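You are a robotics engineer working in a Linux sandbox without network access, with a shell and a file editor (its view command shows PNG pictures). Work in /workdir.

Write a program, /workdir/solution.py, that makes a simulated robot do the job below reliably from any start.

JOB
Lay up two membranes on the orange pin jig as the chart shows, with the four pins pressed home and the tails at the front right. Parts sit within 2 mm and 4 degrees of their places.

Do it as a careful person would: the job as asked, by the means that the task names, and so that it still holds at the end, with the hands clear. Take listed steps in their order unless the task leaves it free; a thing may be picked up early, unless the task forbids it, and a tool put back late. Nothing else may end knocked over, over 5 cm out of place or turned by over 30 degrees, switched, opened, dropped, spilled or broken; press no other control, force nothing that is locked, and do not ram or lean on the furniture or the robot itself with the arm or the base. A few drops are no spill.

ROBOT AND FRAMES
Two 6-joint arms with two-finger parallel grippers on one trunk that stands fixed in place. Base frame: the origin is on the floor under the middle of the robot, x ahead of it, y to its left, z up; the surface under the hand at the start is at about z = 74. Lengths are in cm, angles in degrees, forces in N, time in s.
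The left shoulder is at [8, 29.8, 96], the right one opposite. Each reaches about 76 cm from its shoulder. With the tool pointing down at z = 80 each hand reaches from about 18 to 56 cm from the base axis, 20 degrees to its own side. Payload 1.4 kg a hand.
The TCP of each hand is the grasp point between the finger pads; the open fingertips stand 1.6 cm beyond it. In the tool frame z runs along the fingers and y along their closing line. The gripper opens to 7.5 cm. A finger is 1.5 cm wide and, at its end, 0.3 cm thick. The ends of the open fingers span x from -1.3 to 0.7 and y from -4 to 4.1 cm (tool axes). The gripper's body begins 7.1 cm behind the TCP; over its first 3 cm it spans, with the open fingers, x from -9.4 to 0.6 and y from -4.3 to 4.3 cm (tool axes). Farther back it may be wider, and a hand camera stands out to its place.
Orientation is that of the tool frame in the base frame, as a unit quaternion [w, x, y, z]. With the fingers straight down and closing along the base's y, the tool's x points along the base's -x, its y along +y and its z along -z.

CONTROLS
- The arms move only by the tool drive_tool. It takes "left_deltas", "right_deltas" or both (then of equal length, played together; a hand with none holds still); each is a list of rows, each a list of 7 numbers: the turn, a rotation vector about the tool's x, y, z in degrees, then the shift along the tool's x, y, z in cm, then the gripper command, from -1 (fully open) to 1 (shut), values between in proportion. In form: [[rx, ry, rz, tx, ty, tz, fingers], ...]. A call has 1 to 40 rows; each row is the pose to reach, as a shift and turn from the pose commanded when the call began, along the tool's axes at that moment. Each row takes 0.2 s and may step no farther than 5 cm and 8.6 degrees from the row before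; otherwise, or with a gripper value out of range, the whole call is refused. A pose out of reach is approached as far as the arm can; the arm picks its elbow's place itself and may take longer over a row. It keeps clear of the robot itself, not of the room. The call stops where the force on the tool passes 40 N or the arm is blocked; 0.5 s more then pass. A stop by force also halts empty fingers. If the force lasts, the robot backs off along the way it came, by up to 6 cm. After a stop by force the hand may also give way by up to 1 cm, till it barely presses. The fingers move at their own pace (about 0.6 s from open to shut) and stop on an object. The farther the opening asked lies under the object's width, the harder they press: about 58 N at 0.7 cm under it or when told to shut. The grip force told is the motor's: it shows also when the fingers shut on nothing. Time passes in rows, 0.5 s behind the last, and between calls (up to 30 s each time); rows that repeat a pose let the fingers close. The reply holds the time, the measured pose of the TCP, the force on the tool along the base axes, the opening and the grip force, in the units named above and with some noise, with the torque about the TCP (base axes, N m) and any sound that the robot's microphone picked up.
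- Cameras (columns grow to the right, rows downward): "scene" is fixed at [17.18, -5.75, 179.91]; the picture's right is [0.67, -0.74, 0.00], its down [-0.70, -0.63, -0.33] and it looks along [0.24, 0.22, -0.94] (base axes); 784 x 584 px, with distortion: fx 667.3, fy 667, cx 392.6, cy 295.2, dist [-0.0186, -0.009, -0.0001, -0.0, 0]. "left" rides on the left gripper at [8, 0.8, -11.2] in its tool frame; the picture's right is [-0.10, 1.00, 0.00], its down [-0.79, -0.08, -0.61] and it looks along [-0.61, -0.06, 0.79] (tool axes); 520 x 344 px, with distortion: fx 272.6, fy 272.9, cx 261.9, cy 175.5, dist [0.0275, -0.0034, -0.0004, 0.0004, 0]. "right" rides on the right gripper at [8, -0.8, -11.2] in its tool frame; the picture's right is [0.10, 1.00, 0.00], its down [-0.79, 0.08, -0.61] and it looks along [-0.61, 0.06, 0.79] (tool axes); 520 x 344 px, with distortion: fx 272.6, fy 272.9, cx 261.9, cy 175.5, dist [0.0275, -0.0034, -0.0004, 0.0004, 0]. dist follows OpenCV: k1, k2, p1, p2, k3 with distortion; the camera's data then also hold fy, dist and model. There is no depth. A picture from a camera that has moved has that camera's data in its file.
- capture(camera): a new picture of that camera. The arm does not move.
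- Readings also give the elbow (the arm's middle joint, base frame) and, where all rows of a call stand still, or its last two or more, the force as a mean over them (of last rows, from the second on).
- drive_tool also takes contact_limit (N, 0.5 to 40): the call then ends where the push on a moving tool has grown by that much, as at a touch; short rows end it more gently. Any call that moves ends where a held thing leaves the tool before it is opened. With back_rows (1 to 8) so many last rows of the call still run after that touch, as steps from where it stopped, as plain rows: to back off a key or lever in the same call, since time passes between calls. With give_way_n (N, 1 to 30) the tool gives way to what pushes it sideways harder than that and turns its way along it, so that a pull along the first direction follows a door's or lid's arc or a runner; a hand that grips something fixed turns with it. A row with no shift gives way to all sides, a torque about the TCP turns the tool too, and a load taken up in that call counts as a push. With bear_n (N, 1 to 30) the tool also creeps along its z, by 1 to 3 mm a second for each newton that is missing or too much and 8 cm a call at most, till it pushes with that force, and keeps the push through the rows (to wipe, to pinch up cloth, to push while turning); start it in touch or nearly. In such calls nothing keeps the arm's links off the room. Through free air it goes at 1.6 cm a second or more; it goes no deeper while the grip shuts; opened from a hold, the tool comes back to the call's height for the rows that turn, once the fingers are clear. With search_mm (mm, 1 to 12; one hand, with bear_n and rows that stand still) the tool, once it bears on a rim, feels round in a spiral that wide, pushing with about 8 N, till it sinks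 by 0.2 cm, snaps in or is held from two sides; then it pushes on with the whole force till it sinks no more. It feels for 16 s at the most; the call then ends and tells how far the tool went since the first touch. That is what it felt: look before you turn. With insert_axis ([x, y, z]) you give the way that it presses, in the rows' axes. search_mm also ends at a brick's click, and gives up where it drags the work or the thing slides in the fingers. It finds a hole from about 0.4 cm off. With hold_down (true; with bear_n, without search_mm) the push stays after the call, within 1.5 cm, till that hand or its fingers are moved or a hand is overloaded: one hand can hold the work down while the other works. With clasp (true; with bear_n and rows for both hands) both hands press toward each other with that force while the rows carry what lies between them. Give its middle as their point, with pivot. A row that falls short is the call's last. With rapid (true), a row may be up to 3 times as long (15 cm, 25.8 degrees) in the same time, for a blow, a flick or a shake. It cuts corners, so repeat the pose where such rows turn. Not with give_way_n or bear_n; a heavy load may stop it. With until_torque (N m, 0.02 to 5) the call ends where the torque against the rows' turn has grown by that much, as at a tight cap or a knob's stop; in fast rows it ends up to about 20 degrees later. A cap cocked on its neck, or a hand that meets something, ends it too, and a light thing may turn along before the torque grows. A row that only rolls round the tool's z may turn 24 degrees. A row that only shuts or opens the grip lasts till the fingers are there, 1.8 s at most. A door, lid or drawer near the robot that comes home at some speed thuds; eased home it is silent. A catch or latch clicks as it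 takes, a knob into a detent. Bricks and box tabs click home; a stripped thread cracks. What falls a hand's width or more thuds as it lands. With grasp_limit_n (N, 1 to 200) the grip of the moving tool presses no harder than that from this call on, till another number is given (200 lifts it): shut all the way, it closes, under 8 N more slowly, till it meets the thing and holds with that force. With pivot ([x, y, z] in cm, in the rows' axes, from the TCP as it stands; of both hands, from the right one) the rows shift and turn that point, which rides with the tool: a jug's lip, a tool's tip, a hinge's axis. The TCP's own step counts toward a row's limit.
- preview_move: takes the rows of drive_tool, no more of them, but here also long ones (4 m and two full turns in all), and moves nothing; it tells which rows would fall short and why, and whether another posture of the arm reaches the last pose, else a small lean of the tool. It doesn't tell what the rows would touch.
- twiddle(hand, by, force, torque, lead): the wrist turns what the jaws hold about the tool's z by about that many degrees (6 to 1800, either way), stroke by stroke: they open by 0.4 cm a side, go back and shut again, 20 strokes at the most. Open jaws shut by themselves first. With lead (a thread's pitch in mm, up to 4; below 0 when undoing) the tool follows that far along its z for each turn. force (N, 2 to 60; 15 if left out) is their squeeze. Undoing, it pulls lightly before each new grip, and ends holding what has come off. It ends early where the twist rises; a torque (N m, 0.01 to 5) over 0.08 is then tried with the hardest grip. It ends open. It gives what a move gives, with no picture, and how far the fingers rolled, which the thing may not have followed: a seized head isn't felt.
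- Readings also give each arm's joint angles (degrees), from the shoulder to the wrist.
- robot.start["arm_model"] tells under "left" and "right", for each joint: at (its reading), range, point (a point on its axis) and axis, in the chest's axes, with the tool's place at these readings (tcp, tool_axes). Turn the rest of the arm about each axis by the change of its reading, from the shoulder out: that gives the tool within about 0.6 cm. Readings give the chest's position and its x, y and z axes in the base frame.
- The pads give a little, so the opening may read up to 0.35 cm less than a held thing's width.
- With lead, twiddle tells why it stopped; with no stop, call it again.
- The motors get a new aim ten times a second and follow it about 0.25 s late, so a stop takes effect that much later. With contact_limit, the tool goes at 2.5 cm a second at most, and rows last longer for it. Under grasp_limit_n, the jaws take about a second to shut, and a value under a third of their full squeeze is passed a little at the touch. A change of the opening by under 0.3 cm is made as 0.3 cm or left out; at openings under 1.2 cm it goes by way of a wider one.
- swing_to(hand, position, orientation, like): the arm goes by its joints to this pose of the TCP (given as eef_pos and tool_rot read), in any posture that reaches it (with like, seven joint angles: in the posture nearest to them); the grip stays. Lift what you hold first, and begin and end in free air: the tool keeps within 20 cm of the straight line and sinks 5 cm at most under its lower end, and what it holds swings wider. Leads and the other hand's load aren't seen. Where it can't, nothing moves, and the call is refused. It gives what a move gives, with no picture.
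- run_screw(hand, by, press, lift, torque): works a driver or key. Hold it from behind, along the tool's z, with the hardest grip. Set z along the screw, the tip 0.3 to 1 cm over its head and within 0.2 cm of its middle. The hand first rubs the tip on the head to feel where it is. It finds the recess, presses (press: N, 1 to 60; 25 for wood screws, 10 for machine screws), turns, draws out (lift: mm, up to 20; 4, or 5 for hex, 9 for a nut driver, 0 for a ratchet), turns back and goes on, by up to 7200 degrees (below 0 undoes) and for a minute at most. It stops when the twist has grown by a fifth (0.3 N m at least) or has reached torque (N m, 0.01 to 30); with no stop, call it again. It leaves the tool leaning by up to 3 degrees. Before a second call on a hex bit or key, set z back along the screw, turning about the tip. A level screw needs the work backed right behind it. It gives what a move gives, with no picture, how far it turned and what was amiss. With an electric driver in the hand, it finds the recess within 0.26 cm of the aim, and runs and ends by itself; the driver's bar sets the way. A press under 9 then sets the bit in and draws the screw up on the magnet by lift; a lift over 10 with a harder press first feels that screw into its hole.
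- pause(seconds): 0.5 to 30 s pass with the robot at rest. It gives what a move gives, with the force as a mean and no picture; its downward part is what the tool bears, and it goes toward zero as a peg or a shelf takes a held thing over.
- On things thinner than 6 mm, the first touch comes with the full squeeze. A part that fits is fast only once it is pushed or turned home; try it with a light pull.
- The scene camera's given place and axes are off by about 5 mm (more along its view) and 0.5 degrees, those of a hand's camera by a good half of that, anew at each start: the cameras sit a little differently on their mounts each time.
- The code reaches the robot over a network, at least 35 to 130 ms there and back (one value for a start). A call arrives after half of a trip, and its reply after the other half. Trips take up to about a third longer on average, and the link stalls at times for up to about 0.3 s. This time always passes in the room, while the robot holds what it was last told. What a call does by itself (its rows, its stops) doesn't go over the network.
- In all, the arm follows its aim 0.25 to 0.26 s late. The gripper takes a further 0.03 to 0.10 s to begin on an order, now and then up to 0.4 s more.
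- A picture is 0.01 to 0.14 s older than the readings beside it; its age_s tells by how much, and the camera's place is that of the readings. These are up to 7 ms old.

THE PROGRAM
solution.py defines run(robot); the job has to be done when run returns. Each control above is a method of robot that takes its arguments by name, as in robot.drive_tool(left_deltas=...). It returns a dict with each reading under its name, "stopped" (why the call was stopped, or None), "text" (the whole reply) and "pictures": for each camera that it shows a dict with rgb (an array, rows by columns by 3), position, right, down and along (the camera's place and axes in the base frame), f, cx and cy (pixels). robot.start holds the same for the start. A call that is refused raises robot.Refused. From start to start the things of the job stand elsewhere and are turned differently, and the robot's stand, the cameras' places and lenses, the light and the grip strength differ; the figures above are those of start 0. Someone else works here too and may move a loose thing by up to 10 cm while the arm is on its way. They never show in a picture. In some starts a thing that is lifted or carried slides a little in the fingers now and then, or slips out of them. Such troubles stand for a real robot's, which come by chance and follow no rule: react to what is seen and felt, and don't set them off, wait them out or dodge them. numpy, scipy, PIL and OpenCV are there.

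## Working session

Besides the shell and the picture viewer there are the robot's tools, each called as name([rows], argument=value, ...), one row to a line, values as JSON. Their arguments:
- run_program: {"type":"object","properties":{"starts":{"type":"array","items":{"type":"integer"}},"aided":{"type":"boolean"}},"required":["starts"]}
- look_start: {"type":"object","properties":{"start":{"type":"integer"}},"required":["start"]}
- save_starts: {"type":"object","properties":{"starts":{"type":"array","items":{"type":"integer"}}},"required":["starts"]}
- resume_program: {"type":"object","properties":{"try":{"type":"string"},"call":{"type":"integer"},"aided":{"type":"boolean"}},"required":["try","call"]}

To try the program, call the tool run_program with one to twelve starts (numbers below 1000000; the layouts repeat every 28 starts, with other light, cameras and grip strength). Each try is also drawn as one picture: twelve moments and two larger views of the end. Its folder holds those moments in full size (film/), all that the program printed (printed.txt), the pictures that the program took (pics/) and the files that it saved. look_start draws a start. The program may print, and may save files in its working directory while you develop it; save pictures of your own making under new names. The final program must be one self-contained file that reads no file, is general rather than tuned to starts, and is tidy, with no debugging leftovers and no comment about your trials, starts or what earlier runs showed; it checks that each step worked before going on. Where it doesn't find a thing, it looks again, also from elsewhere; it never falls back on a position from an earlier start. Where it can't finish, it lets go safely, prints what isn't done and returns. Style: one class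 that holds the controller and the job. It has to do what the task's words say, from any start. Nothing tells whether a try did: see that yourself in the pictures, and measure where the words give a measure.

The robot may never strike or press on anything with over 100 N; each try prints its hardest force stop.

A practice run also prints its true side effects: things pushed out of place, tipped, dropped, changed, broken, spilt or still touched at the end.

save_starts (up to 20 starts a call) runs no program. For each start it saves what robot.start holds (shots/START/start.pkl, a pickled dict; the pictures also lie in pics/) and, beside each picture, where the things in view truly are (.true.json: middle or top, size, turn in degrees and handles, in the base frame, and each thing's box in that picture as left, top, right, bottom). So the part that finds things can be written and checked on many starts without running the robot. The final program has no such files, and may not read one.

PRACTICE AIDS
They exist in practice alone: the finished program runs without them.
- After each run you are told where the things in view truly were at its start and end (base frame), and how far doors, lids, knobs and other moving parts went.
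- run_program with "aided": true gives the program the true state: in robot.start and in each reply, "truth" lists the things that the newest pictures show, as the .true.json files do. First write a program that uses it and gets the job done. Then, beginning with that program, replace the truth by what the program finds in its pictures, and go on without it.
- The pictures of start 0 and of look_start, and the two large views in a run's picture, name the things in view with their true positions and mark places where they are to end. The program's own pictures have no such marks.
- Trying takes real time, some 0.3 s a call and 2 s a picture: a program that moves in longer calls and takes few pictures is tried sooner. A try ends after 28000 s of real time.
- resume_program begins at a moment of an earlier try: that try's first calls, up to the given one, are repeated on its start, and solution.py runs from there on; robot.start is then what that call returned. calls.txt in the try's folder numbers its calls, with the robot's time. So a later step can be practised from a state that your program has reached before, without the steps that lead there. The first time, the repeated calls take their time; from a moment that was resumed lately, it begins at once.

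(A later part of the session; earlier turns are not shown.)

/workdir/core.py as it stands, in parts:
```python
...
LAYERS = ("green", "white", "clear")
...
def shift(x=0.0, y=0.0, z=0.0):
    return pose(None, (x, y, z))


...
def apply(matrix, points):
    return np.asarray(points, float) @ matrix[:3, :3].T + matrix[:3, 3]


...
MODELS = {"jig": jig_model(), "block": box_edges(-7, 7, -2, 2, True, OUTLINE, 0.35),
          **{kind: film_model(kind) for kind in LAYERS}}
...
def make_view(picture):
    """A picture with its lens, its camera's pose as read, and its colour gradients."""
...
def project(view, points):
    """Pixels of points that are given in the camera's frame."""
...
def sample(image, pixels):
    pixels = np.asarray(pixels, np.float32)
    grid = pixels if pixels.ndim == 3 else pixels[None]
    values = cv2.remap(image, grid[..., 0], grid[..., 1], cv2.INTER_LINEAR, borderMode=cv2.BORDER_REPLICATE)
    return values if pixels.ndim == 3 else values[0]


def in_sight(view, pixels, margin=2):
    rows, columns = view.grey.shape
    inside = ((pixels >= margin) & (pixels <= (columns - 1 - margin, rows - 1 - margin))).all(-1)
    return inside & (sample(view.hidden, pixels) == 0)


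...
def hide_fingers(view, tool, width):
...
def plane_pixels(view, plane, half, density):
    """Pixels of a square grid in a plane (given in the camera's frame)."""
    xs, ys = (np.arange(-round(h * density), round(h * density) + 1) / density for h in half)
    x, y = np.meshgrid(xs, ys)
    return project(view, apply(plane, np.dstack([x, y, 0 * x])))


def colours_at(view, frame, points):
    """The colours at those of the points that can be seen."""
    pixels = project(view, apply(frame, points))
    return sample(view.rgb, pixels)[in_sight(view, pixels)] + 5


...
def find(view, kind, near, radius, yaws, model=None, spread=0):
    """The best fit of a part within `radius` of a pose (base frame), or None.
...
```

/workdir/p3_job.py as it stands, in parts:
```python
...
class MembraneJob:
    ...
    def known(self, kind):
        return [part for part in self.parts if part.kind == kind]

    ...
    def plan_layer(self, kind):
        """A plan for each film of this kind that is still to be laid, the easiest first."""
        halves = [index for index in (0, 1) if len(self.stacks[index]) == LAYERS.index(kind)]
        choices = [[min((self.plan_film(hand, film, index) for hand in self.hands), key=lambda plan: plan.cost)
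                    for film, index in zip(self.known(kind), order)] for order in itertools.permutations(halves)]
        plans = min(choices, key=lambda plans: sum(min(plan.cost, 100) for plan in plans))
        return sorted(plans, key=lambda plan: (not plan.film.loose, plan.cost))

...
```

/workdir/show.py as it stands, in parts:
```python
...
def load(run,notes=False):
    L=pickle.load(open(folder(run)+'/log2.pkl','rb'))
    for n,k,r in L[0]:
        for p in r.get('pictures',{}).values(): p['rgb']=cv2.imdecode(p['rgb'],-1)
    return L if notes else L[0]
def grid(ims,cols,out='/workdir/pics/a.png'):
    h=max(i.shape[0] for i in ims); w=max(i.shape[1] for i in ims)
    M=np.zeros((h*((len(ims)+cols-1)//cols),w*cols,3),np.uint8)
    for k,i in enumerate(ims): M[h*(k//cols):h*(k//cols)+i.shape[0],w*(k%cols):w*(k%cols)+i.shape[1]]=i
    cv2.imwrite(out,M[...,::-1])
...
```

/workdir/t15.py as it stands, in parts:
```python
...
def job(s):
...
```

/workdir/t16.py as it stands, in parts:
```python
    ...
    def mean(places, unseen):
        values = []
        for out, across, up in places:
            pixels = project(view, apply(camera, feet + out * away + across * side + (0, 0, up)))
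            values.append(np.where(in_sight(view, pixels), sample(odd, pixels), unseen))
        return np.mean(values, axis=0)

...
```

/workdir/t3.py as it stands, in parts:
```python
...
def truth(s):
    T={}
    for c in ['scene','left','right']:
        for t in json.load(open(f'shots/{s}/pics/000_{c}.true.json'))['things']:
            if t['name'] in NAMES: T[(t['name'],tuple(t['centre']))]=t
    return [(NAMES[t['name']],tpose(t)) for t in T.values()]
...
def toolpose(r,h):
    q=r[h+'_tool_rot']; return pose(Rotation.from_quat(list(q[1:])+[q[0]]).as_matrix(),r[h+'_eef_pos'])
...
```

```bash
cd /workdir && sed -n 420,562p p3_job.py; cat t15.py; cat t16.py; cat rep.py; cat show.py; cat exp1.py
```

```text
                    for film, index in zip(self.known(kind), order)] for order in itertools.permutations(halves)]
        plans = min(choices, key=lambda plans: sum(min(plan.cost, 100) for plan in plans))
        return sorted(plans, key=lambda plan: (not plan.film.loose, plan.cost))

    def measure_load(self, hand, view):
        """See whether the held film has slid in the fingers, and hide it in the picture."""
        load, fits = hand.load, []
        for tip, sink in ((0, 0), (0, -0.5), (5, 0), (-5, 0), (10, 0), (-10, 0), (17, 0), (-17, 0)):
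            tipped = shift(z=1.1) @ turn(y=tip) @ shift(z=-1.1)
            fit = track(view, view.tool @ tipped @ load.frame @ shift(z=sink), MODELS[load.kind],
                        (2, 4, 1, 0.4, 0.15, 0.4), signed=False)
            if fit and fit.fit > 0.5:
                fit.score -= abs(tip) + 6 * abs(sink)
                fits.append(fit)
        fit = max(fits, key=lambda fit: fit.score, default=None)
        self.note("load", load.kind, *(("fit %.2f" % fit.fit, np.array(fit.share), (inv(view.tool @ load.frame) @ fit.frame)[:3, 3], rotation_vector(inv(view.tool @ load.frame) @ fit.frame)) if fit else ("not seen",)))
        if fit:
            load.frame = inv(view.tool) @ fit.frame
        hide(view, view.tool @ load.frame, MODELS[load.kind][:, :3])

    def take_film(self, plan):
        hand, film = plan.hand, plan.film
        if not self.approach(hand, film, plan.grip, FILM_GAP):
            return False
        self.drive(hand, width=0, wait=3, grasp_limit_n=FILM_SQUEEZE)
        if not self.holds(hand, film.kind):
            self.note("empty grip", self.opening(hand))
            self.let_go(hand, FILM_GAP)
            film.loose = True
            return False
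        self.forget(film)
        frame = inv(self.tool(hand)) @ film.frame
        hand.load = SimpleNamespace(kind=film.kind, frame=shift(y=-(frame @ shift(inv(frame)[0, 3]))[1, 3]) @ frame)
        self.measure_load(hand, self.see(hand))
        self.rise(hand, 2)
        return hand.load is not None

    def lower_film(self, hand, index):
        """Line the held film up over a half and thread its holes onto the pins."""
        jig, film, holes = self.part("jig"), hand.load, np.c_[HOLES, (0, 0)]

        def over(height):
            lean = self.plan_lean(hand, self.half(index), inv(film.frame))[1]
            return self.half(index) @ shift(z=height) @ lean @ inv(film.frame)

        def look():
            if not hand.load:
                return None
            view = self.see(hand)
            self.measure_load(hand, view)
            if not self.measure(hand, jig, view):
                return None
            miss = apply(inv(self.half(index)) @ self.tool(hand) @ film.frame, holes) - holes
            self.note("holes", miss.ravel())
            return norm(miss[:, :2], axis=1).max(), miss[:, 2].min(), miss[:, 2].max()

        self.travel(hand, over(7))
        for attempt in range(TRIES):
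            miss = look()
            if miss is None:
                return False
            if miss[0] > 0.15 + 0.02 * attempt or miss[1] > 3.1:
                self.drive(hand, over(2.7), step=1.5, wait=1)
                continue
            tips = apply(over(0), [(x, y, 1.6) for x in (-0.7, 0.5) for y in (-3, 3)])
            low = max(0.6, PLATE_Z + 0.2 - tips[:, 2].min())
            for _ in range(2):
                self.drive(hand, over(low), step=0.5, wait=1)
                miss = look()
                if miss is None:
                    return False
                if miss[0] > 0.35 or miss[2] < low + 0.3:
                    break
            if miss[0] < 0.35 and miss[2] < 1.85:
                return True
            self.rise(hand, 2.3)
        return False

    def check_film(self, hand, kind, index):
        """See whether the film that was let go lies flat on its pins; else note where it is."""
        self.drive(hand, self.within_reach(hand, shift(z=4) @ self.tool(hand)), OPEN)
        view, jig = self.see(hand), self.part("jig")
        self.measure(hand, jig, view)
        place, holes = shift(z=0.08 * (LAYERS.index(kind) + 1)), np.c_[HOLES, (0, 0)]
        fits = []
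        for left, right in ((0, 0), (1.9, 0), (0, 1.9), (1.9, 1.9), (1, 0), (0, 1)):
            guess = place @ shift(z=(left + right) / 2) @ turn(y=3.6 * (left - right))
            fit = track(view, inv(view.pose) @ self.half(index) @ guess, MODELS[kind], (3, 3, 2, 0.5, 0.5, 0.5), False)
            self.note("  laid?", left, right, fit and (round(fit.fit, 2), round(fit.score), (apply(inv(self.half(index)) @ view.pose @ fit.frame, holes) - holes).ravel()))
            fits += [fit] if fit else []
        fit = max(fits, key=lambda fit: fit.score)
        found = inv(self.half(index)) @ view.pose @ fit.frame
        miss = apply(found, holes) - holes
        self.note("laid", kind, "fit %.2f" % fit.fit, np.array(fit.share), miss.ravel())
        self.stacks[index].append(shift(*HALVES[index]) @ level(*found[:2, 3], place[2, 3], yaw_of(found)))
        return True

    def lay_film(self, kind):
        """Bring one film of this kind onto a half that waits for it."""
        for _ in range(TRIES):
            if self.lacking(kind) > 0:
                self.look_around([kind])
            plan = self.plan_layer(kind)[0]
            if not np.isfinite(plan.cost):
                raise RuntimeError(f"a {kind} film is out of reach")
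            self.note("film plan", kind, plan.hand.name, plan.index, plan.text, plan.film.loose, round(plan.cost, 1))
            hand = plan.hand
            if not self.take_film(plan):
                continue
            if self.lower_film(hand, plan.index):
                self.let_go(hand, 6.6)
                if self.check_film(hand, kind, plan.index):
                    return
            elif hand.load:
                raise RuntimeError("film trouble")
        raise RuntimeError(f"a {kind} film could not be laid")

    # ------------------------------------------------------------ the whole job

    def prepare(self):
        self.look_around(("jig", "block") + LAYERS)
        for hand in self.hands[::-1]:
            for _ in range(3):
                if self.look_at(hand, self.part("jig")):
                    break

    def run(self):
        try:
            self.prepare()
            for half, hole in list(self.bushes):
                self.set_pin(half, hole)
            for kind in LAYERS:
                self.lay_film(kind)
                self.lay_film(kind)
        except (RuntimeError, self.robot.Refused) as trouble:
            print("Not finished:", trouble)
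            return
        for hand in self.hands:
            self.park(hand)


def run(robot):
    MembraneJob(robot).run()
import sys,pickle,json,time
from solution import *
from t3 import truth
MembraneJob.note=lambda *a:None
def job(s):
    d=pickle.load(open(f'shots/{s}/start.pkl','rb'))
    J=MembraneJob(SimpleNamespace(start=d)); 
    for k,F in truth(s): J.add(k,F)
    if not J.known('jig') or not J.known('block') or len(J.parts)<8:
        J.survey(make_view(d['pictures']['scene']),(46,10),(30,60))
    jig=J.known('jig')[0]
    if abs(yaw_of(jig.frame)+90)>90: jig.frame=jig.frame@turn(z=180)
    J.wall=apply(jig.frame,footprint('jig'))[:,0].max()+2
    return J
if __name__=='__main__':
  for s in map(int,sys.argv[1:]) if sys.argv[1:] else range(28):
    J=job(s); t=time.time(); out=[]
    pins=[J.plan_pin(*b) for b in J.bushes]
    for n,kind in enumerate(LAYERS):
        J.stacks=[[0]*n,[0]*n]
        out+=['%s%s%d %.1f %s'%(kind[0],p.hand.name[0],p.index,p.cost,str(p.text).replace(' ','')) if np.isfinite(p.cost) else kind[0]+' INF'+str(p.film.frame[:2,3].round()) for p in J.plan_layer(kind)]
    print(s,J.known('jig')[0].frame[:2,3],' '.join('%.1f'%p.cost if p else 'INF' for p in pins),'|',' '.join(o for o in out if 'INF' in o or float(o.split()[1])>2.5),'%.0fs'%(time.time()-t))
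from bench import *
def find_pin(view, middle, radius, step):
    """The place of a pin that stands on the table within `radius` of `middle`, and how well it shows."""
    x, y = np.meshgrid(*(m + np.arange(-r, r + step / 2, step) for m, r in zip(middle, radius)))
    feet, camera = np.dstack([x, y, 0 * x + TABLE_Z]), inv(view.pose)
    away = (feet - view.pose[:3, 3]) * (1, 1, 0)
    away /= norm(away, axis=2)[..., None] + 1e-9
    side = np.cross(away, (0, 0, 1))
    pixels = project(view, apply(camera, feet))
    colour = np.log(view.rgb + 10)
    free = in_sight(view, pixels)
    if free.sum() < 20:
        return None, 0, None
    red, green, _ = np.moveaxis(colour - np.median(sample(colour, pixels)[free], axis=0), 2, 0)
    odd = np.clip(np.maximum(red / 0.5, (red - green) / 0.2), 0, 1).astype(np.float32)

    def mean(places, unseen):
        values = []
        for out, across, up in places:
            pixels = project(view, apply(camera, feet + out * away + across * side + (0, 0, up)))
            values.append(np.where(in_sight(view, pixels), sample(odd, pixels), unseen))
        return np.mean(values, axis=0)

    body = mean([(0, across, up) for across in (-0.28, 0, 0.28) for up in (0, 0.7, 1.4, 2.1)]
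                + [(-0.3, 0, 0), (0, 0, 2.5), (0, 0, 2.8)], 0)
    flanks = [mean([(0, across, up) for up in (0, 0.7, 1.4, 2.1, 2.8)], 0.3) for across in (-0.58, 0.58)]
    ends = mean([(-0.6, 0, 0), (-0.8, 0, 0), (0.25, 0, 3), (0.5, 0, 3)], 0.3)
    score = cv2.GaussianBlur(body - 0.7 * np.maximum(*flanks) - 0.4 * ends, (0, 0), 0.06 / step)
    best = np.unravel_index(score.argmax(), score.shape)
    return feet[best], score[best], odd
if __name__=='__main__':
  ims=[]
  for run,idx in (('22_25',(7,10,13,16,20,24)),('21_25',(7,13,23,26,28,30))):
    L=load(run)
    for i in idx:
        v=logview(L,i); W=level(47.1,5.0,75.2,92)
        f=find(v,'jig',W,(12,12),np.arange(-12,13,4.),None,5); v.pose=W@inv(f.frame)
        for k,F in truth(25):
            P=footprint(k,.4 if k in('jig','block') else 2.2); hide(v,inv(v.pose)@F,np.vstack([P,P-(0,0,F[2,3]-74)]+([P*(.8,.3,1)+(0,0,2)] if k=='block' else [])))
        t=time.time(); p,s,odd=find_pin(v,(42,5),(18,30),.2); t=time.time()-t
        q,s2,odd2=find_pin(v,p[:2],(1.5,1.5),.04)
        print(run,i,p,'%.2f'%s,q-(34,9.5,74),'%.2f'%s2,'%.1fs'%t)
        u=project(v,apply(inv(v.pose),(34,9.5,75.5))).astype(int); a=np.pad(np.dstack([v.rgb,odd2*255]),((60,60),(60,60),(0,0)))
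        u=np.clip(u,0,(519,343)); c=a[u[1]+20:u[1]+100,u[0]+30:u[0]+90].astype(np.uint8); ims.append(cv2.resize(np.hstack([c[...,:3],c[...,[3,3,3]]]),None,fx=2,fy=2))
  grid(ims,6)
"""python3 rep.py RUN : a digest of each try"""
import sys,glob,re,numpy as np
for f in sorted(glob.glob('/workdir/runs/%03d_start*'%int(sys.argv[1])),key=lambda f:int(f.split('start')[1])):
    L=open(f+'/out.txt').read().split('\n'); print('==',f.split('/')[-1],L[-2])
    pins=[];line=''
    for l in L:
        w=l.split()
        if len(w)<2: continue
        if w[1:3]==['pin','plan']: pins.append(w[5][0]+':')
        elif w[1]=='over': pins[-1]+='o'
        elif w[1]=='pecked': pins[-1]+='.'
        elif w[1]=='pressed': pins[-1]+='S' if w[2]=='True' else 'p'
    print('  pins',' '.join(pins))
    looks=0
    for l in L:
        w=l.split()
        if len(w)<2: continue
        if w[1]=='holes': looks+=1; last=l[l.index('['):]
        if w[1:3]==['film','plan']: print('  ',l.replace('film plan ',''),end='' ); looks=0; last=''
        elif w[1]=='laid': print(' | looks',looks,re.sub(r' +',' ',last),'->',w[4],re.sub(r' +',' ',l[l.rindex('['):]))
        elif w[1] in('slipped','empty','stray','hung','haul','pull') or 'failed' in l or 'not seen' in l or l.startswith(('Not','Trace')) or ('#' in l and not re.search('snap|click|search|sank|bear|felt',l)): print('\n    !',l[:200],end='')
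    print()
# python3 show.py RUN[_START] cols scale [crop x0,y0,x1,y1] idx...
import sys,pickle,glob,numpy as np,cv2
def folder(run):
    a=str(run).split('_'); return glob.glob(f'/workdir/runs/{int(a[0]):03d}_start{a[1] if len(a)>1 else "*"}')[0]
def load(run,notes=False):
    L=pickle.load(open(folder(run)+'/log2.pkl','rb'))
    for n,k,r in L[0]:
        for p in r.get('pictures',{}).values(): p['rgb']=cv2.imdecode(p['rgb'],-1)
    return L if notes else L[0]
def grid(ims,cols,out='/workdir/pics/a.png'):
    h=max(i.shape[0] for i in ims); w=max(i.shape[1] for i in ims)
    M=np.zeros((h*((len(ims)+cols-1)//cols),w*cols,3),np.uint8)
    for k,i in enumerate(ims): M[h*(k//cols):h*(k//cols)+i.shape[0],w*(k%cols):w*(k%cols)+i.shape[1]]=i
    cv2.imwrite(out,M[...,::-1])
if __name__=='__main__':
    L=load(sys.argv[1]); cols=int(sys.argv[2]); sc=float(sys.argv[3]); a=sys.argv[4:]; crop=None
    if ',' in a[0]: crop=list(map(int,a.pop(0).split(',')))
    ims=[]
    for i in a:
        if ':' in i: r,i=i.split(':'); L=load(r)
        i=int(i)
        im=np.array(list(L[i][2]['pictures'].values())[0]['rgb'])
        if crop: im=im[crop[1]:crop[3],crop[0]:crop[2]]
        im=cv2.resize(im,None,fx=sc,fy=sc,interpolation=cv2.INTER_CUBIC if sc>=1 else cv2.INTER_AREA); cv2.putText(im,str(i),(3,16),0,.55,(255,255,0),2); ims.append(im)
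    grid(ims,cols)

def _force(self,hand,tag):
    self.state=self.robot.pause(seconds=0.6); print(tag,self.state[hand.name+'_force'],self.state[hand.name+'_wrist_torque'],self.opening(hand))
def _jig(self):
    jig=self.part("jig"); hand=self.hands[1]
    pin=[t for t in self.robot.start['truth'] if t['name']=='register pin' and t['centre'][2]<75.6]
    P=level(33.3,10.2,74,0)
    for hd,h in ((50,10),(50,5),(90,5),(10,5)):
        self.travel(hand,P@grip_pose(0,h,hd,10),2.6); v=self.see(hand); self.measure(hand,jig,v)
    end=-1 if jig.frame[1,0]>0 else 1
    g=shift(y=1.35)@grip_pose(end*12.55,-1.0,0,0)
    if not (self.approach(hand,jig,g,7.0) or self.approach(hand,jig,g,7.0)): return
    self.drive(hand,width=0,wait=3,grasp_limit_n=200); _force(self,hand,'shut')
    self.measure(hand,jig); F=jig.frame
    self.rise(hand,2); _force(self,hand,'up2'); self.see(hand)
    self.rise(hand,2); _force(self,hand,'up4'); self.see(hand); self.robot.capture(camera='scene')
    for a in (-20,-45):
        self.drive(hand,shift(x=-3,z=4)@F@turn(z=a)@g,step=1.5); self.see(hand)
    self.robot.capture(camera='scene')
    self.drive(hand,shift(x=-1,y=-2)@F@turn(z=-36)@g,step=1.0)
    self.let_go(hand,7.0); self.park(hand)
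def _rest(self):
    hand=self.hands[1]
    w=min(self.known('white'),key=lambda p:p.frame[1,3]); c=min(self.known('clear'),key=lambda p:p.frame[1,3])
    self.look_at(hand,w)
    g=shift(y=4.5)@grip_pose(0,-1.4,0,0)
    print(self.approach(hand,w,g,0.0))
    _force(self,hand,'down'); self.see(hand)
    print('tool',(inv(w.frame)@self.tool(hand))[:3,3])
    self.drive(hand,wait=5,bear_n=12); _force(self,hand,'bear'); self.measure(hand,w); print('tool',(inv(w.frame)@self.tool(hand))[:3,3])
    for k in range(3):
        self.drive(hand,w.frame@shift(y=-1.5)@inv(w.frame)@self.tool(hand),step=.5,bear_n=12); self.measure(hand,w); print('tool',(inv(w.frame)@self.tool(hand))[:3,3],self.state['right_force'])
        if (inv(w.frame)@self.tool(hand))[1,3]<3.6: break
    self.rise(hand,4); self.park(hand)
def _run(self):
    self.prepare()
    (_jig if yaw_of(self.part('jig').frame)>0 else _rest)(self)
MembraneJob.run=_run
```

View /workdir/start0/pics/000_scene.png

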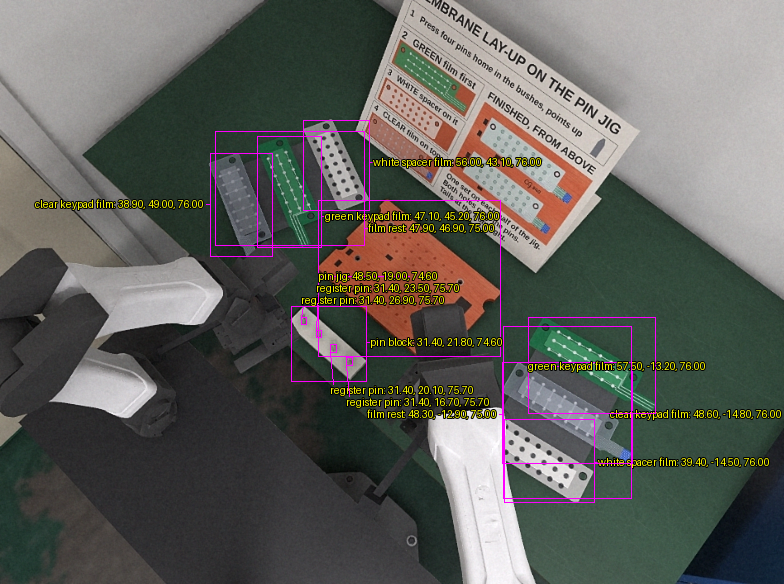

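```bash
cd /workdir && cat t3.py && ls shots/2 shots/2/pics && python3 - <<'E'
import json,glob
for s in (2,25,21):
    f=glob.glob(f'shots/{s}/pics/*scene*.true.json')[0]
    d=json.load(open(f))
    d=d if isinstance(d,list) else d.get('things',d)
    print(s)
    for t in d: print('  ',{k:v for k,v in t.items() if k not in('box',)})
E
```

```text
import sys,time,json,pickle
from core import *
from PIL import Image
np.set_printoptions(precision=2,suppress=True,linewidth=200)
NAMES={'pin jig':'jig','pin block':'block','green keypad film':'green','white spacer film':'white','clear keypad film':'clear'}
def truth(s):
    T={}
    for c in ['scene','left','right']:
        for t in json.load(open(f'shots/{s}/pics/000_{c}.true.json'))['things']:
            if t['name'] in NAMES: T[(t['name'],tuple(t['centre']))]=t
    return [(NAMES[t['name']],tpose(t)) for t in T.values()]
def tpose(t):
    k=NAMES[t['name']]; W=level(*t['centre'][:2],t['foot_top_z'][1]-(.05 if k in LAYERS else 0),t['yaw'])
    return W@shift(-1.9) if k in('green','clear') else W
def toolpose(r,h):
    q=r[h+'_tool_rot']; return pose(Rotation.from_quat(list(q[1:])+[q[0]]).as_matrix(),r[h+'_eef_pos'])
def draw(view,fits,scale=2):
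    im=cv2.resize(view.rgb.astype(np.uint8),None,fx=scale,fy=scale,interpolation=cv2.INTER_CUBIC)
    for f,m in fits:
        uv=project(view,apply(f.frame,m[:,:3]))
        for u,h,s in zip(uv,f.hit,f.seen):
            if s: cv2.circle(im,tuple(int(round((a+.5)*scale-.5)) for a in u),1,(0,255,255) if h else (255,0,255),-1)
    return im
def logview(L,i):
    """view of log entry i with the read tool pose"""
    h=L[i][1]['camera']; v=make_view(L[i][2]['pictures'][h])
    if h!='scene':
        r=[x[2] for x in L[:i] if 'left_eef_pos' in x[2]][-1]; v.read=toolpose(r,h); v.tool=inv(v.pose)@v.read; v.width=r[h+'_width']; hide_fingers(v,v.tool,v.width)
    v.hand=h
    return v
def corrected(v,err):
    v.pose=pose(err[:3,:3]@v.read[:3,:3],v.read[:3,3]+err[:3,3])@inv(v.tool); return v
if __name__=='__main__':
  for s in range(0,28):
    d=pickle.load(open(f'shots/{s}/start.pkl','rb')); T=truth(s)
    for h in ['left','right']:
        v=make_view(d['pictures'][h]); hide_fingers(v,inv(v.pose)@toolpose(d,h),7.5)
        for k,W in T:
            M=inv(v.pose)@W; m=MODELS[k]
            vis=in_sight(v,project(v,apply(M,m[:,:3]))).mean()
            if vis<.7 or k not in('jig','green'): continue
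            t=time.time(); c=[]
            for a in(-3,0,3):
              for b in (-3,0,3):
                C=v.pose.copy(); C[:3,:3]=turn(a,b)[:3,:3]@C[:3,:3]
                c+=search(v,inv(C)@W,m,(5,5),np.arange(-9,10,3.),2)
            c.sort(key=lambda x:-x[0]); fs=[f for f in (track(v,M,m) for _,M in c[:5]) if f]
            f=max(fs,key=lambda f:f.score); C=W@inv(f.frame)
            E=C@inv(v.pose); tp=toolpose(d,h)[:3,3]
            print(s,h[0],k,'%.2f %.2f'%(c[0][0],f.fit),np.array(f.share),'tcp',apply(E,tp)-tp,'rot',rotation_vector(E),'%.1fs'%(time.time()-t))
shots/2:
pics
start.pkl

shots/2/pics:
000_left.json
000_left.png
000_left.true.json
000_right.json
000_right.png
000_right.true.json
000_scene.json
000_scene.png
000_scene.true.json
2
   {'name': 'pin jig', 'centre': [52.9, 2.2, 74.6], 'size': [26.0, 17.6, 1.2], 'yaw': 103.0, 'tilt': 0, 'foot_top_z': [74.0, 75.2]}
   {'name': 'clear keypad film', 'centre': [37.5, 29.6, 76.0], 'size': [21.8, 5.6, 0.1], 'yaw': -83.0, 'tilt': 0, 'foot_top_z': [76.0, 76.1]}
   {'name': 'green keypad film', 'centre': [46.4, 30.6, 76.0], 'size': [21.8, 5.6, 0.1], 'yaw': -83.0, 'tilt': 0, 'foot_top_z': [76.0, 76.1]}
   {'name': 'white spacer film', 'centre': [55.2, 33.6, 76.0], 'size': [18.0, 5.6, 0.1], 'yaw': -83.0, 'tilt': 0, 'foot_top_z': [76.0, 76.1]}
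   {'name': 'white spacer film', 'centre': [33.4, -27.0, 76.0], 'size': [18.0, 5.6, 0.1], 'yaw': -83.0, 'tilt': 0, 'foot_top_z': [76.0, 76.1]}
   {'name': 'clear keypad film', 'centre': [42.6, -27.8, 76.0], 'size': [21.8, 5.6, 0.1], 'yaw': -83.0, 'tilt': 0, 'foot_top_z': [76.0, 76.1]}
   {'name': 'green keypad film', 'centre': [51.5, -26.7, 76.0], 'size': [21.8, 5.6, 0.1], 'yaw': -83.0, 'tilt': 0, 'foot_top_z': [76.0, 76.1]}
   {'name': 'register pin', 'centre': [32.2, 10.4, 75.7], 'size': [0.8, 0.8, 3.0], 'yaw': -82.0, 'tilt': 0, 'foot_top_z': [74.2, 77.2]}
   {'name': 'register pin', 'centre': [32.7, 7.1, 75.7], 'size': [0.8, 0.8, 3.0], 'yaw': -82.0, 'tilt': 0, 'foot_top_z': [74.2, 77.2]}
   {'name': 'register pin', 'centre': [33.2, 3.7, 75.7], 'size': [0.8, 0.8, 3.0], 'yaw': -82.0, 'tilt': 0, 'foot_top_z': [74.2, 77.2]}
   {'name': 'register pin', 'centre': [36.8, -9.1, 75.5], 'size': [0.8, 0.8, 3.0], 'yaw': -173.0, 'tilt': 0, 'foot_top_z': [74.0, 77.0]}
   {'name': 'pin block', 'centre': [32.9, 5.4, 74.6], 'size': [14.0, 4.0, 1.2], 'yaw': -82.0, 'tilt': 0, 'foot_top_z': [74.0, 75.2]}
   {'name': 'film rest', 'centre': [42.3, -25.9, 75.0], 'size': [15.0, 23.0, 2.0], 'yaw': -83.0, 'tilt': 0, 'foot_top_z': [74.0, 76.0]}
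   {'name': 'film rest', 'centre': [46.2, 32.5, 75.0], 'size': [15.0, 23.0, 2.0], 'yaw': -83.0, 'tilt': 0, 'foot_top_z': [74.0, 76.0]}
25
   {'name': 'pin jig', 'centre': [47.1, 5.0, 74.6], 'size': [26.0, 17.6, 1.2], 'yaw': 92.0, 'tilt': 0, 'foot_top_z': [74.0, 75.2]}
   {'name': 'clear keypad film', 'centre': [34.7, 33.6, 76.0], 'size': [21.8, 5.6, 0.1], 'yaw': -89.0, 'tilt': 0, 'foot_top_z': [76.0, 76.1]}
   {'name': 'green keypad film', 'centre': [43.7, 33.7, 76.0], 'size': [21.8, 5.6, 0.1], 'yaw': -89.0, 'tilt': 0, 'foot_top_z': [76.0, 76.1]}
   {'name': 'white spacer film', 'centre': [52.7, 35.7, 76.0], 'size': [18.0, 5.6, 0.1], 'yaw': -89.0, 'tilt': 0, 'foot_top_z': [76.0, 76.1]}
   {'name': 'white spacer film', 'centre': [35.6, -22.4, 76.0], 'size': [18.0, 5.6, 0.1], 'yaw': -82.0, 'tilt': 0, 'foot_top_z': [76.0, 76.1]}
   {'name': 'clear keypad film', 'centre': [44.8, -23.0, 76.0], 'size': [21.8, 5.6, 0.1], 'yaw': -82.0, 'tilt': 0, 'foot_top_z': [76.0, 76.1]}
   {'name': 'green keypad film', 'centre': [53.7, -21.7, 76.0], 'size': [21.8, 5.6, 0.1], 'yaw': -82.0, 'tilt': 0, 'foot_top_z': [76.0, 76.1]}
   {'name': 'register pin', 'centre': [34.0, 9.5, 75.5], 'size': [0.8, 0.8, 3.0], 'yaw': -38.0, 'tilt': 0, 'foot_top_z': [74.0, 77.0]}
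   {'name': 'register pin', 'centre': [33.2, 0.4, 75.7], 'size': [0.8, 0.8, 3.0], 'yaw': -86.0, 'tilt': 0, 'foot_top_z': [74.2, 77.2]}
   {'name': 'register pin', 'centre': [33.4, -3.0, 75.7], 'size': [0.8, 0.8, 3.0], 'yaw': -86.0, 'tilt': 0, 'foot_top_z': [74.2, 77.2]}
   {'name': 'register pin', 'centre': [33.7, -6.4, 75.7], 'size': [0.8, 0.8, 3.0], 'yaw': -86.0, 'tilt': 0, 'foot_top_z': [74.2, 77.2]}
   {'name': 'pin block', 'centre': [33.3, -1.3, 74.6], 'size': [14.0, 4.0, 1.2], 'yaw': -86.0, 'tilt': 0, 'foot_top_z': [74.0, 75.2]}
   {'name': 'film rest', 'centre': [44.6, -21.1, 75.0], 'size': [15.0, 23.0, 2.0], 'yaw': -82.0, 'tilt': 0, 'foot_top_z': [74.0, 76.0]}
   {'name': 'film rest', 'centre': [43.7, 35.6, 75.0], 'size': [15.0, 23.0, 2.0], 'yaw': -89.0, 'tilt': 0, 'foot_top_z': [74.0, 76.0]}
21
   {'name': 'pin jig', 'centre': [53.5, 19.0, 74.6], 'size': [26.0, 17.6, 1.2], 'yaw': -90.0, 'tilt': 0, 'foot_top_z': [74.0, 75.2]}
   {'name': 'clear keypad film', 'centre': [43.9, 47.8, 76.0], 'size': [21.8, 5.6, 0.1], 'yaw': -73.0, 'tilt': 0, 'foot_top_z': [76.0, 76.1]}
   {'name': 'green keypad film', 'centre': [52.6, 50.4, 76.0], 'size': [21.8, 5.6, 0.1], 'yaw': -73.0, 'tilt': 0, 'foot_top_z': [76.0, 76.1]}
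   {'name': 'white spacer film', 'centre': [60.7, 54.8, 76.0], 'size': [18.0, 5.6, 0.1], 'yaw': -73.0, 'tilt': 0, 'foot_top_z': [76.0, 76.1]}
   {'name': 'white spacer film', 'centre': [48.7, -11.5, 76.0], 'size': [18.0, 5.6, 0.1], 'yaw': -94.0, 'tilt': 0, 'foot_top_z': [76.0, 76.1]}
   {'name': 'clear keypad film', 'centre': [57.5, -14.1, 76.0], 'size': [21.8, 5.6, 0.1], 'yaw': -94.0, 'tilt': 0, 'foot_top_z': [76.0, 76.1]}
   {'name': 'green keypad film', 'centre': [66.5, -14.8, 76.0], 'size': [21.8, 5.6, 0.1], 'yaw': -94.0, 'tilt': 0, 'foot_top_z': [76.0, 76.1]}
   {'name': 'register pin', 'centre': [38.1, 15.4, 75.7], 'size': [0.8, 0.8, 3.0], 'yaw': -86.0, 'tilt': 0, 'foot_top_z': [74.2, 77.2]}
   {'name': 'register pin', 'centre': [38.3, 12.0, 75.7], 'size': [0.8, 0.8, 3.0], 'yaw': -86.0, 'tilt': 0, 'foot_top_z': [74.2, 77.2]}
   {'name': 'register pin', 'centre': [38.5, 8.6, 75.7], 'size': [0.8, 0.8, 3.0], 'yaw': -86.0, 'tilt': 0, 'foot_top_z': [74.2, 77.2]}
   {'name': 'register pin', 'centre': [38.8, 5.2, 75.7], 'size': [0.8, 0.8, 3.0], 'yaw': -86.0, 'tilt': 0, 'foot_top_z': [74.2, 77.2]}
   {'name': 'pin block', 'centre': [38.4, 10.3, 74.6], 'size': [14.0, 4.0, 1.2], 'yaw': -86.0, 'tilt': 0, 'foot_top_z': [74.0, 75.2]}
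   {'name': 'film rest', 'centre': [52.0, 52.2, 75.0], 'size': [15.0, 23.0, 2.0], 'yaw': -73.0, 'tilt': 0, 'foot_top_z': [74.0, 76.0]}
```

```bash
cd /workdir && cat > t17.py <<'E'
from t3 import *
from show import grid
ims=[];rows=[]
for s in range(28):
    d=pickle.load(open(f'shots/{s}/start.pkl','rb'))
    for cam in ('scene','left','right'):
        v=make_view(d['pictures'][cam])
        if cam!='scene': hide_fingers(v,inv(v.pose)@toolpose(d,cam),7.5)
        for k,W in truth(s):
            if k not in('clear','green'): continue
            if in_sight(v,project(v,apply(inv(v.pose)@W,MODELS[k][:,:3]))).mean()<.9: continue
            f=find(v,k,W,(4,4),np.arange(-8,9,4.),None,0 if cam=='scene' else 5)
            if not f or f.fit<.6: continue
            c=colours_at(v,f.frame,[(x,y,0) for x in (11.6,12,12.4) for y in(-2,-1.5,-1)])
            if len(c): rows.append((k,cam,s,np.median(c[:,2]/c[:,0]),np.median(c[:,2]/c[:,1])))
            if k=='clear' and (cam!='scene' or s<3) and len(ims)<12:
                px=plane_pixels(v,f.frame@shift(10.5,-1),(3.5,2.5),25); ims.append(sample(v.rgb,px).astype(np.uint8))
for k in('clear','green'):
    a=np.array([r[3:] for r in rows if r[0]==k]); print(k,len(a),np.percentile(a,[0,5,25,50,75,95,100],axis=0).T)
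grid(ims,6)
d=pickle.load(open('shots/0/start.pkl','rb')); print(d['arm_model']['left']['range'])
E
python3 t17.py; grep -ho "grasp_limit_n[^,}]*" runs/0*/calls.txt | sort | uniq -c
```

```text
clear 50 [[0.9  0.96 1.89 2.06 2.25 2.52 2.88]
 [0.92 0.96 1.47 1.55 1.63 1.69 1.81]]
green 50 [[0.88 0.9  1.11 1.22 1.26 1.38 1.44]
 [0.73 0.75 0.78 0.83 0.89 1.   1.  ]]
[[-148.0, 173.0], [-88.0, 118.0], [0.0, 0.0], [2.0, 175.0], [-88.0, 88.0], [2.0, 178.0], [-118.0, 118.0]]
```

```bash
cd /workdir && cat > t18.py <<'E'
from t15 import *
def show(J,tag):
    out=[]
    for n,kind in enumerate(LAYERS):
        J.stacks=[[0]*n,[0]*n]
        for p in J.plan_layer(kind):
            d=min(norm(p.film.frame[:2,3]-h.arm.base[:2]) for h in J.hands)
            out.append('%s%s %.1f(%d)'%(kind[0],'L' if p.film.frame[1,3]>J.known('jig')[0].frame[1,3] else 'R',p.cost,d))
    print(tag,' '.join(out),flush=True)
for s in (21,0,1,15,19,27):
    J=job(s); show(J,str(s)+str(J.known('jig')[0].frame[:2,3])+str(J.known('block')[0].frame[:2,3]))
    if s!=21: continue
    for h in J.hands:
        m=[p for p in J.parts if p.kind in LAYERS and (p.frame[1,3]-19)*h.side>0]; o=np.mean([p.frame[:2,3] for p in m],0)-h.arm.base[:2]
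        for p in m: p.frame=shift(*(-4.2*o/norm(o)))@p.frame
    jig=J.known('jig')[0]; F=jig.frame
    for d in ((0,0),(-2.5,-3),(-2.5,-5),(-2.5,-7)):
        jig.frame=shift(*d)@F; show(J,'  '+str(d))
E
python3 t18.py
```

```text
21[53.5 19. ][38.4 10.3] gL 1.0(51) gR inf(63) wR 7.2(46) wL inf(60) cL 1.9(42) cR 14.4(54)
  (0, 0) gL 1.9(46) gR 17.0(58) wR 4.5(42) wL 6.6(55) cL 1.9(37) cR 13.7(50)
  (-2.5, -3) gL 0.3(46) gR 11.5(58) wR 4.5(42) wL 6.5(55) cL 0.3(37) cR 7.9(50)
  (-2.5, -5) gL 0.6(46) gR 11.4(58) wR 4.5(42) wL 6.5(55) cL 0.6(37) cR 6.4(50)
  (-2.5, -7) gL 1.1(46) gR 11.3(58) wR 4.5(42) wL 6.5(55) cL 1.1(37) cR 5.1(50)
0[48.5 19. ][31.4 21.8] gL 0.0(45) gR 9.8(54) wL 2.8(51) wR 2.8(36) cL 0.0(39) cR 4.6(45)
1[53.5 -1. ][36.8  1.3] gL 2.3(40) gR 8.6(53) wL 2.4(49) wR 6.7(35) cL 2.3(31) cR 6.7(44)
15[48.5  4. ][32.4 -4.5] gL 2.1(48) gR 4.1(51) wR 2.6(33) wL 11.2(57) cR 2.0(42) cL 2.1(39)
19[48.5  9. ][33.1 13.6] gL 0.4(45) gR 6.2(53) wR 2.9(36) wL 5.1(54) cL 0.4(36) cR 2.9(44)
27[48.5 14. ][33.3  7.2] gL 0.0(43) gR 8.5(54) wL 1.1(49) wR 4.3(37) cL 0.0(39) cR 4.6(45)
```

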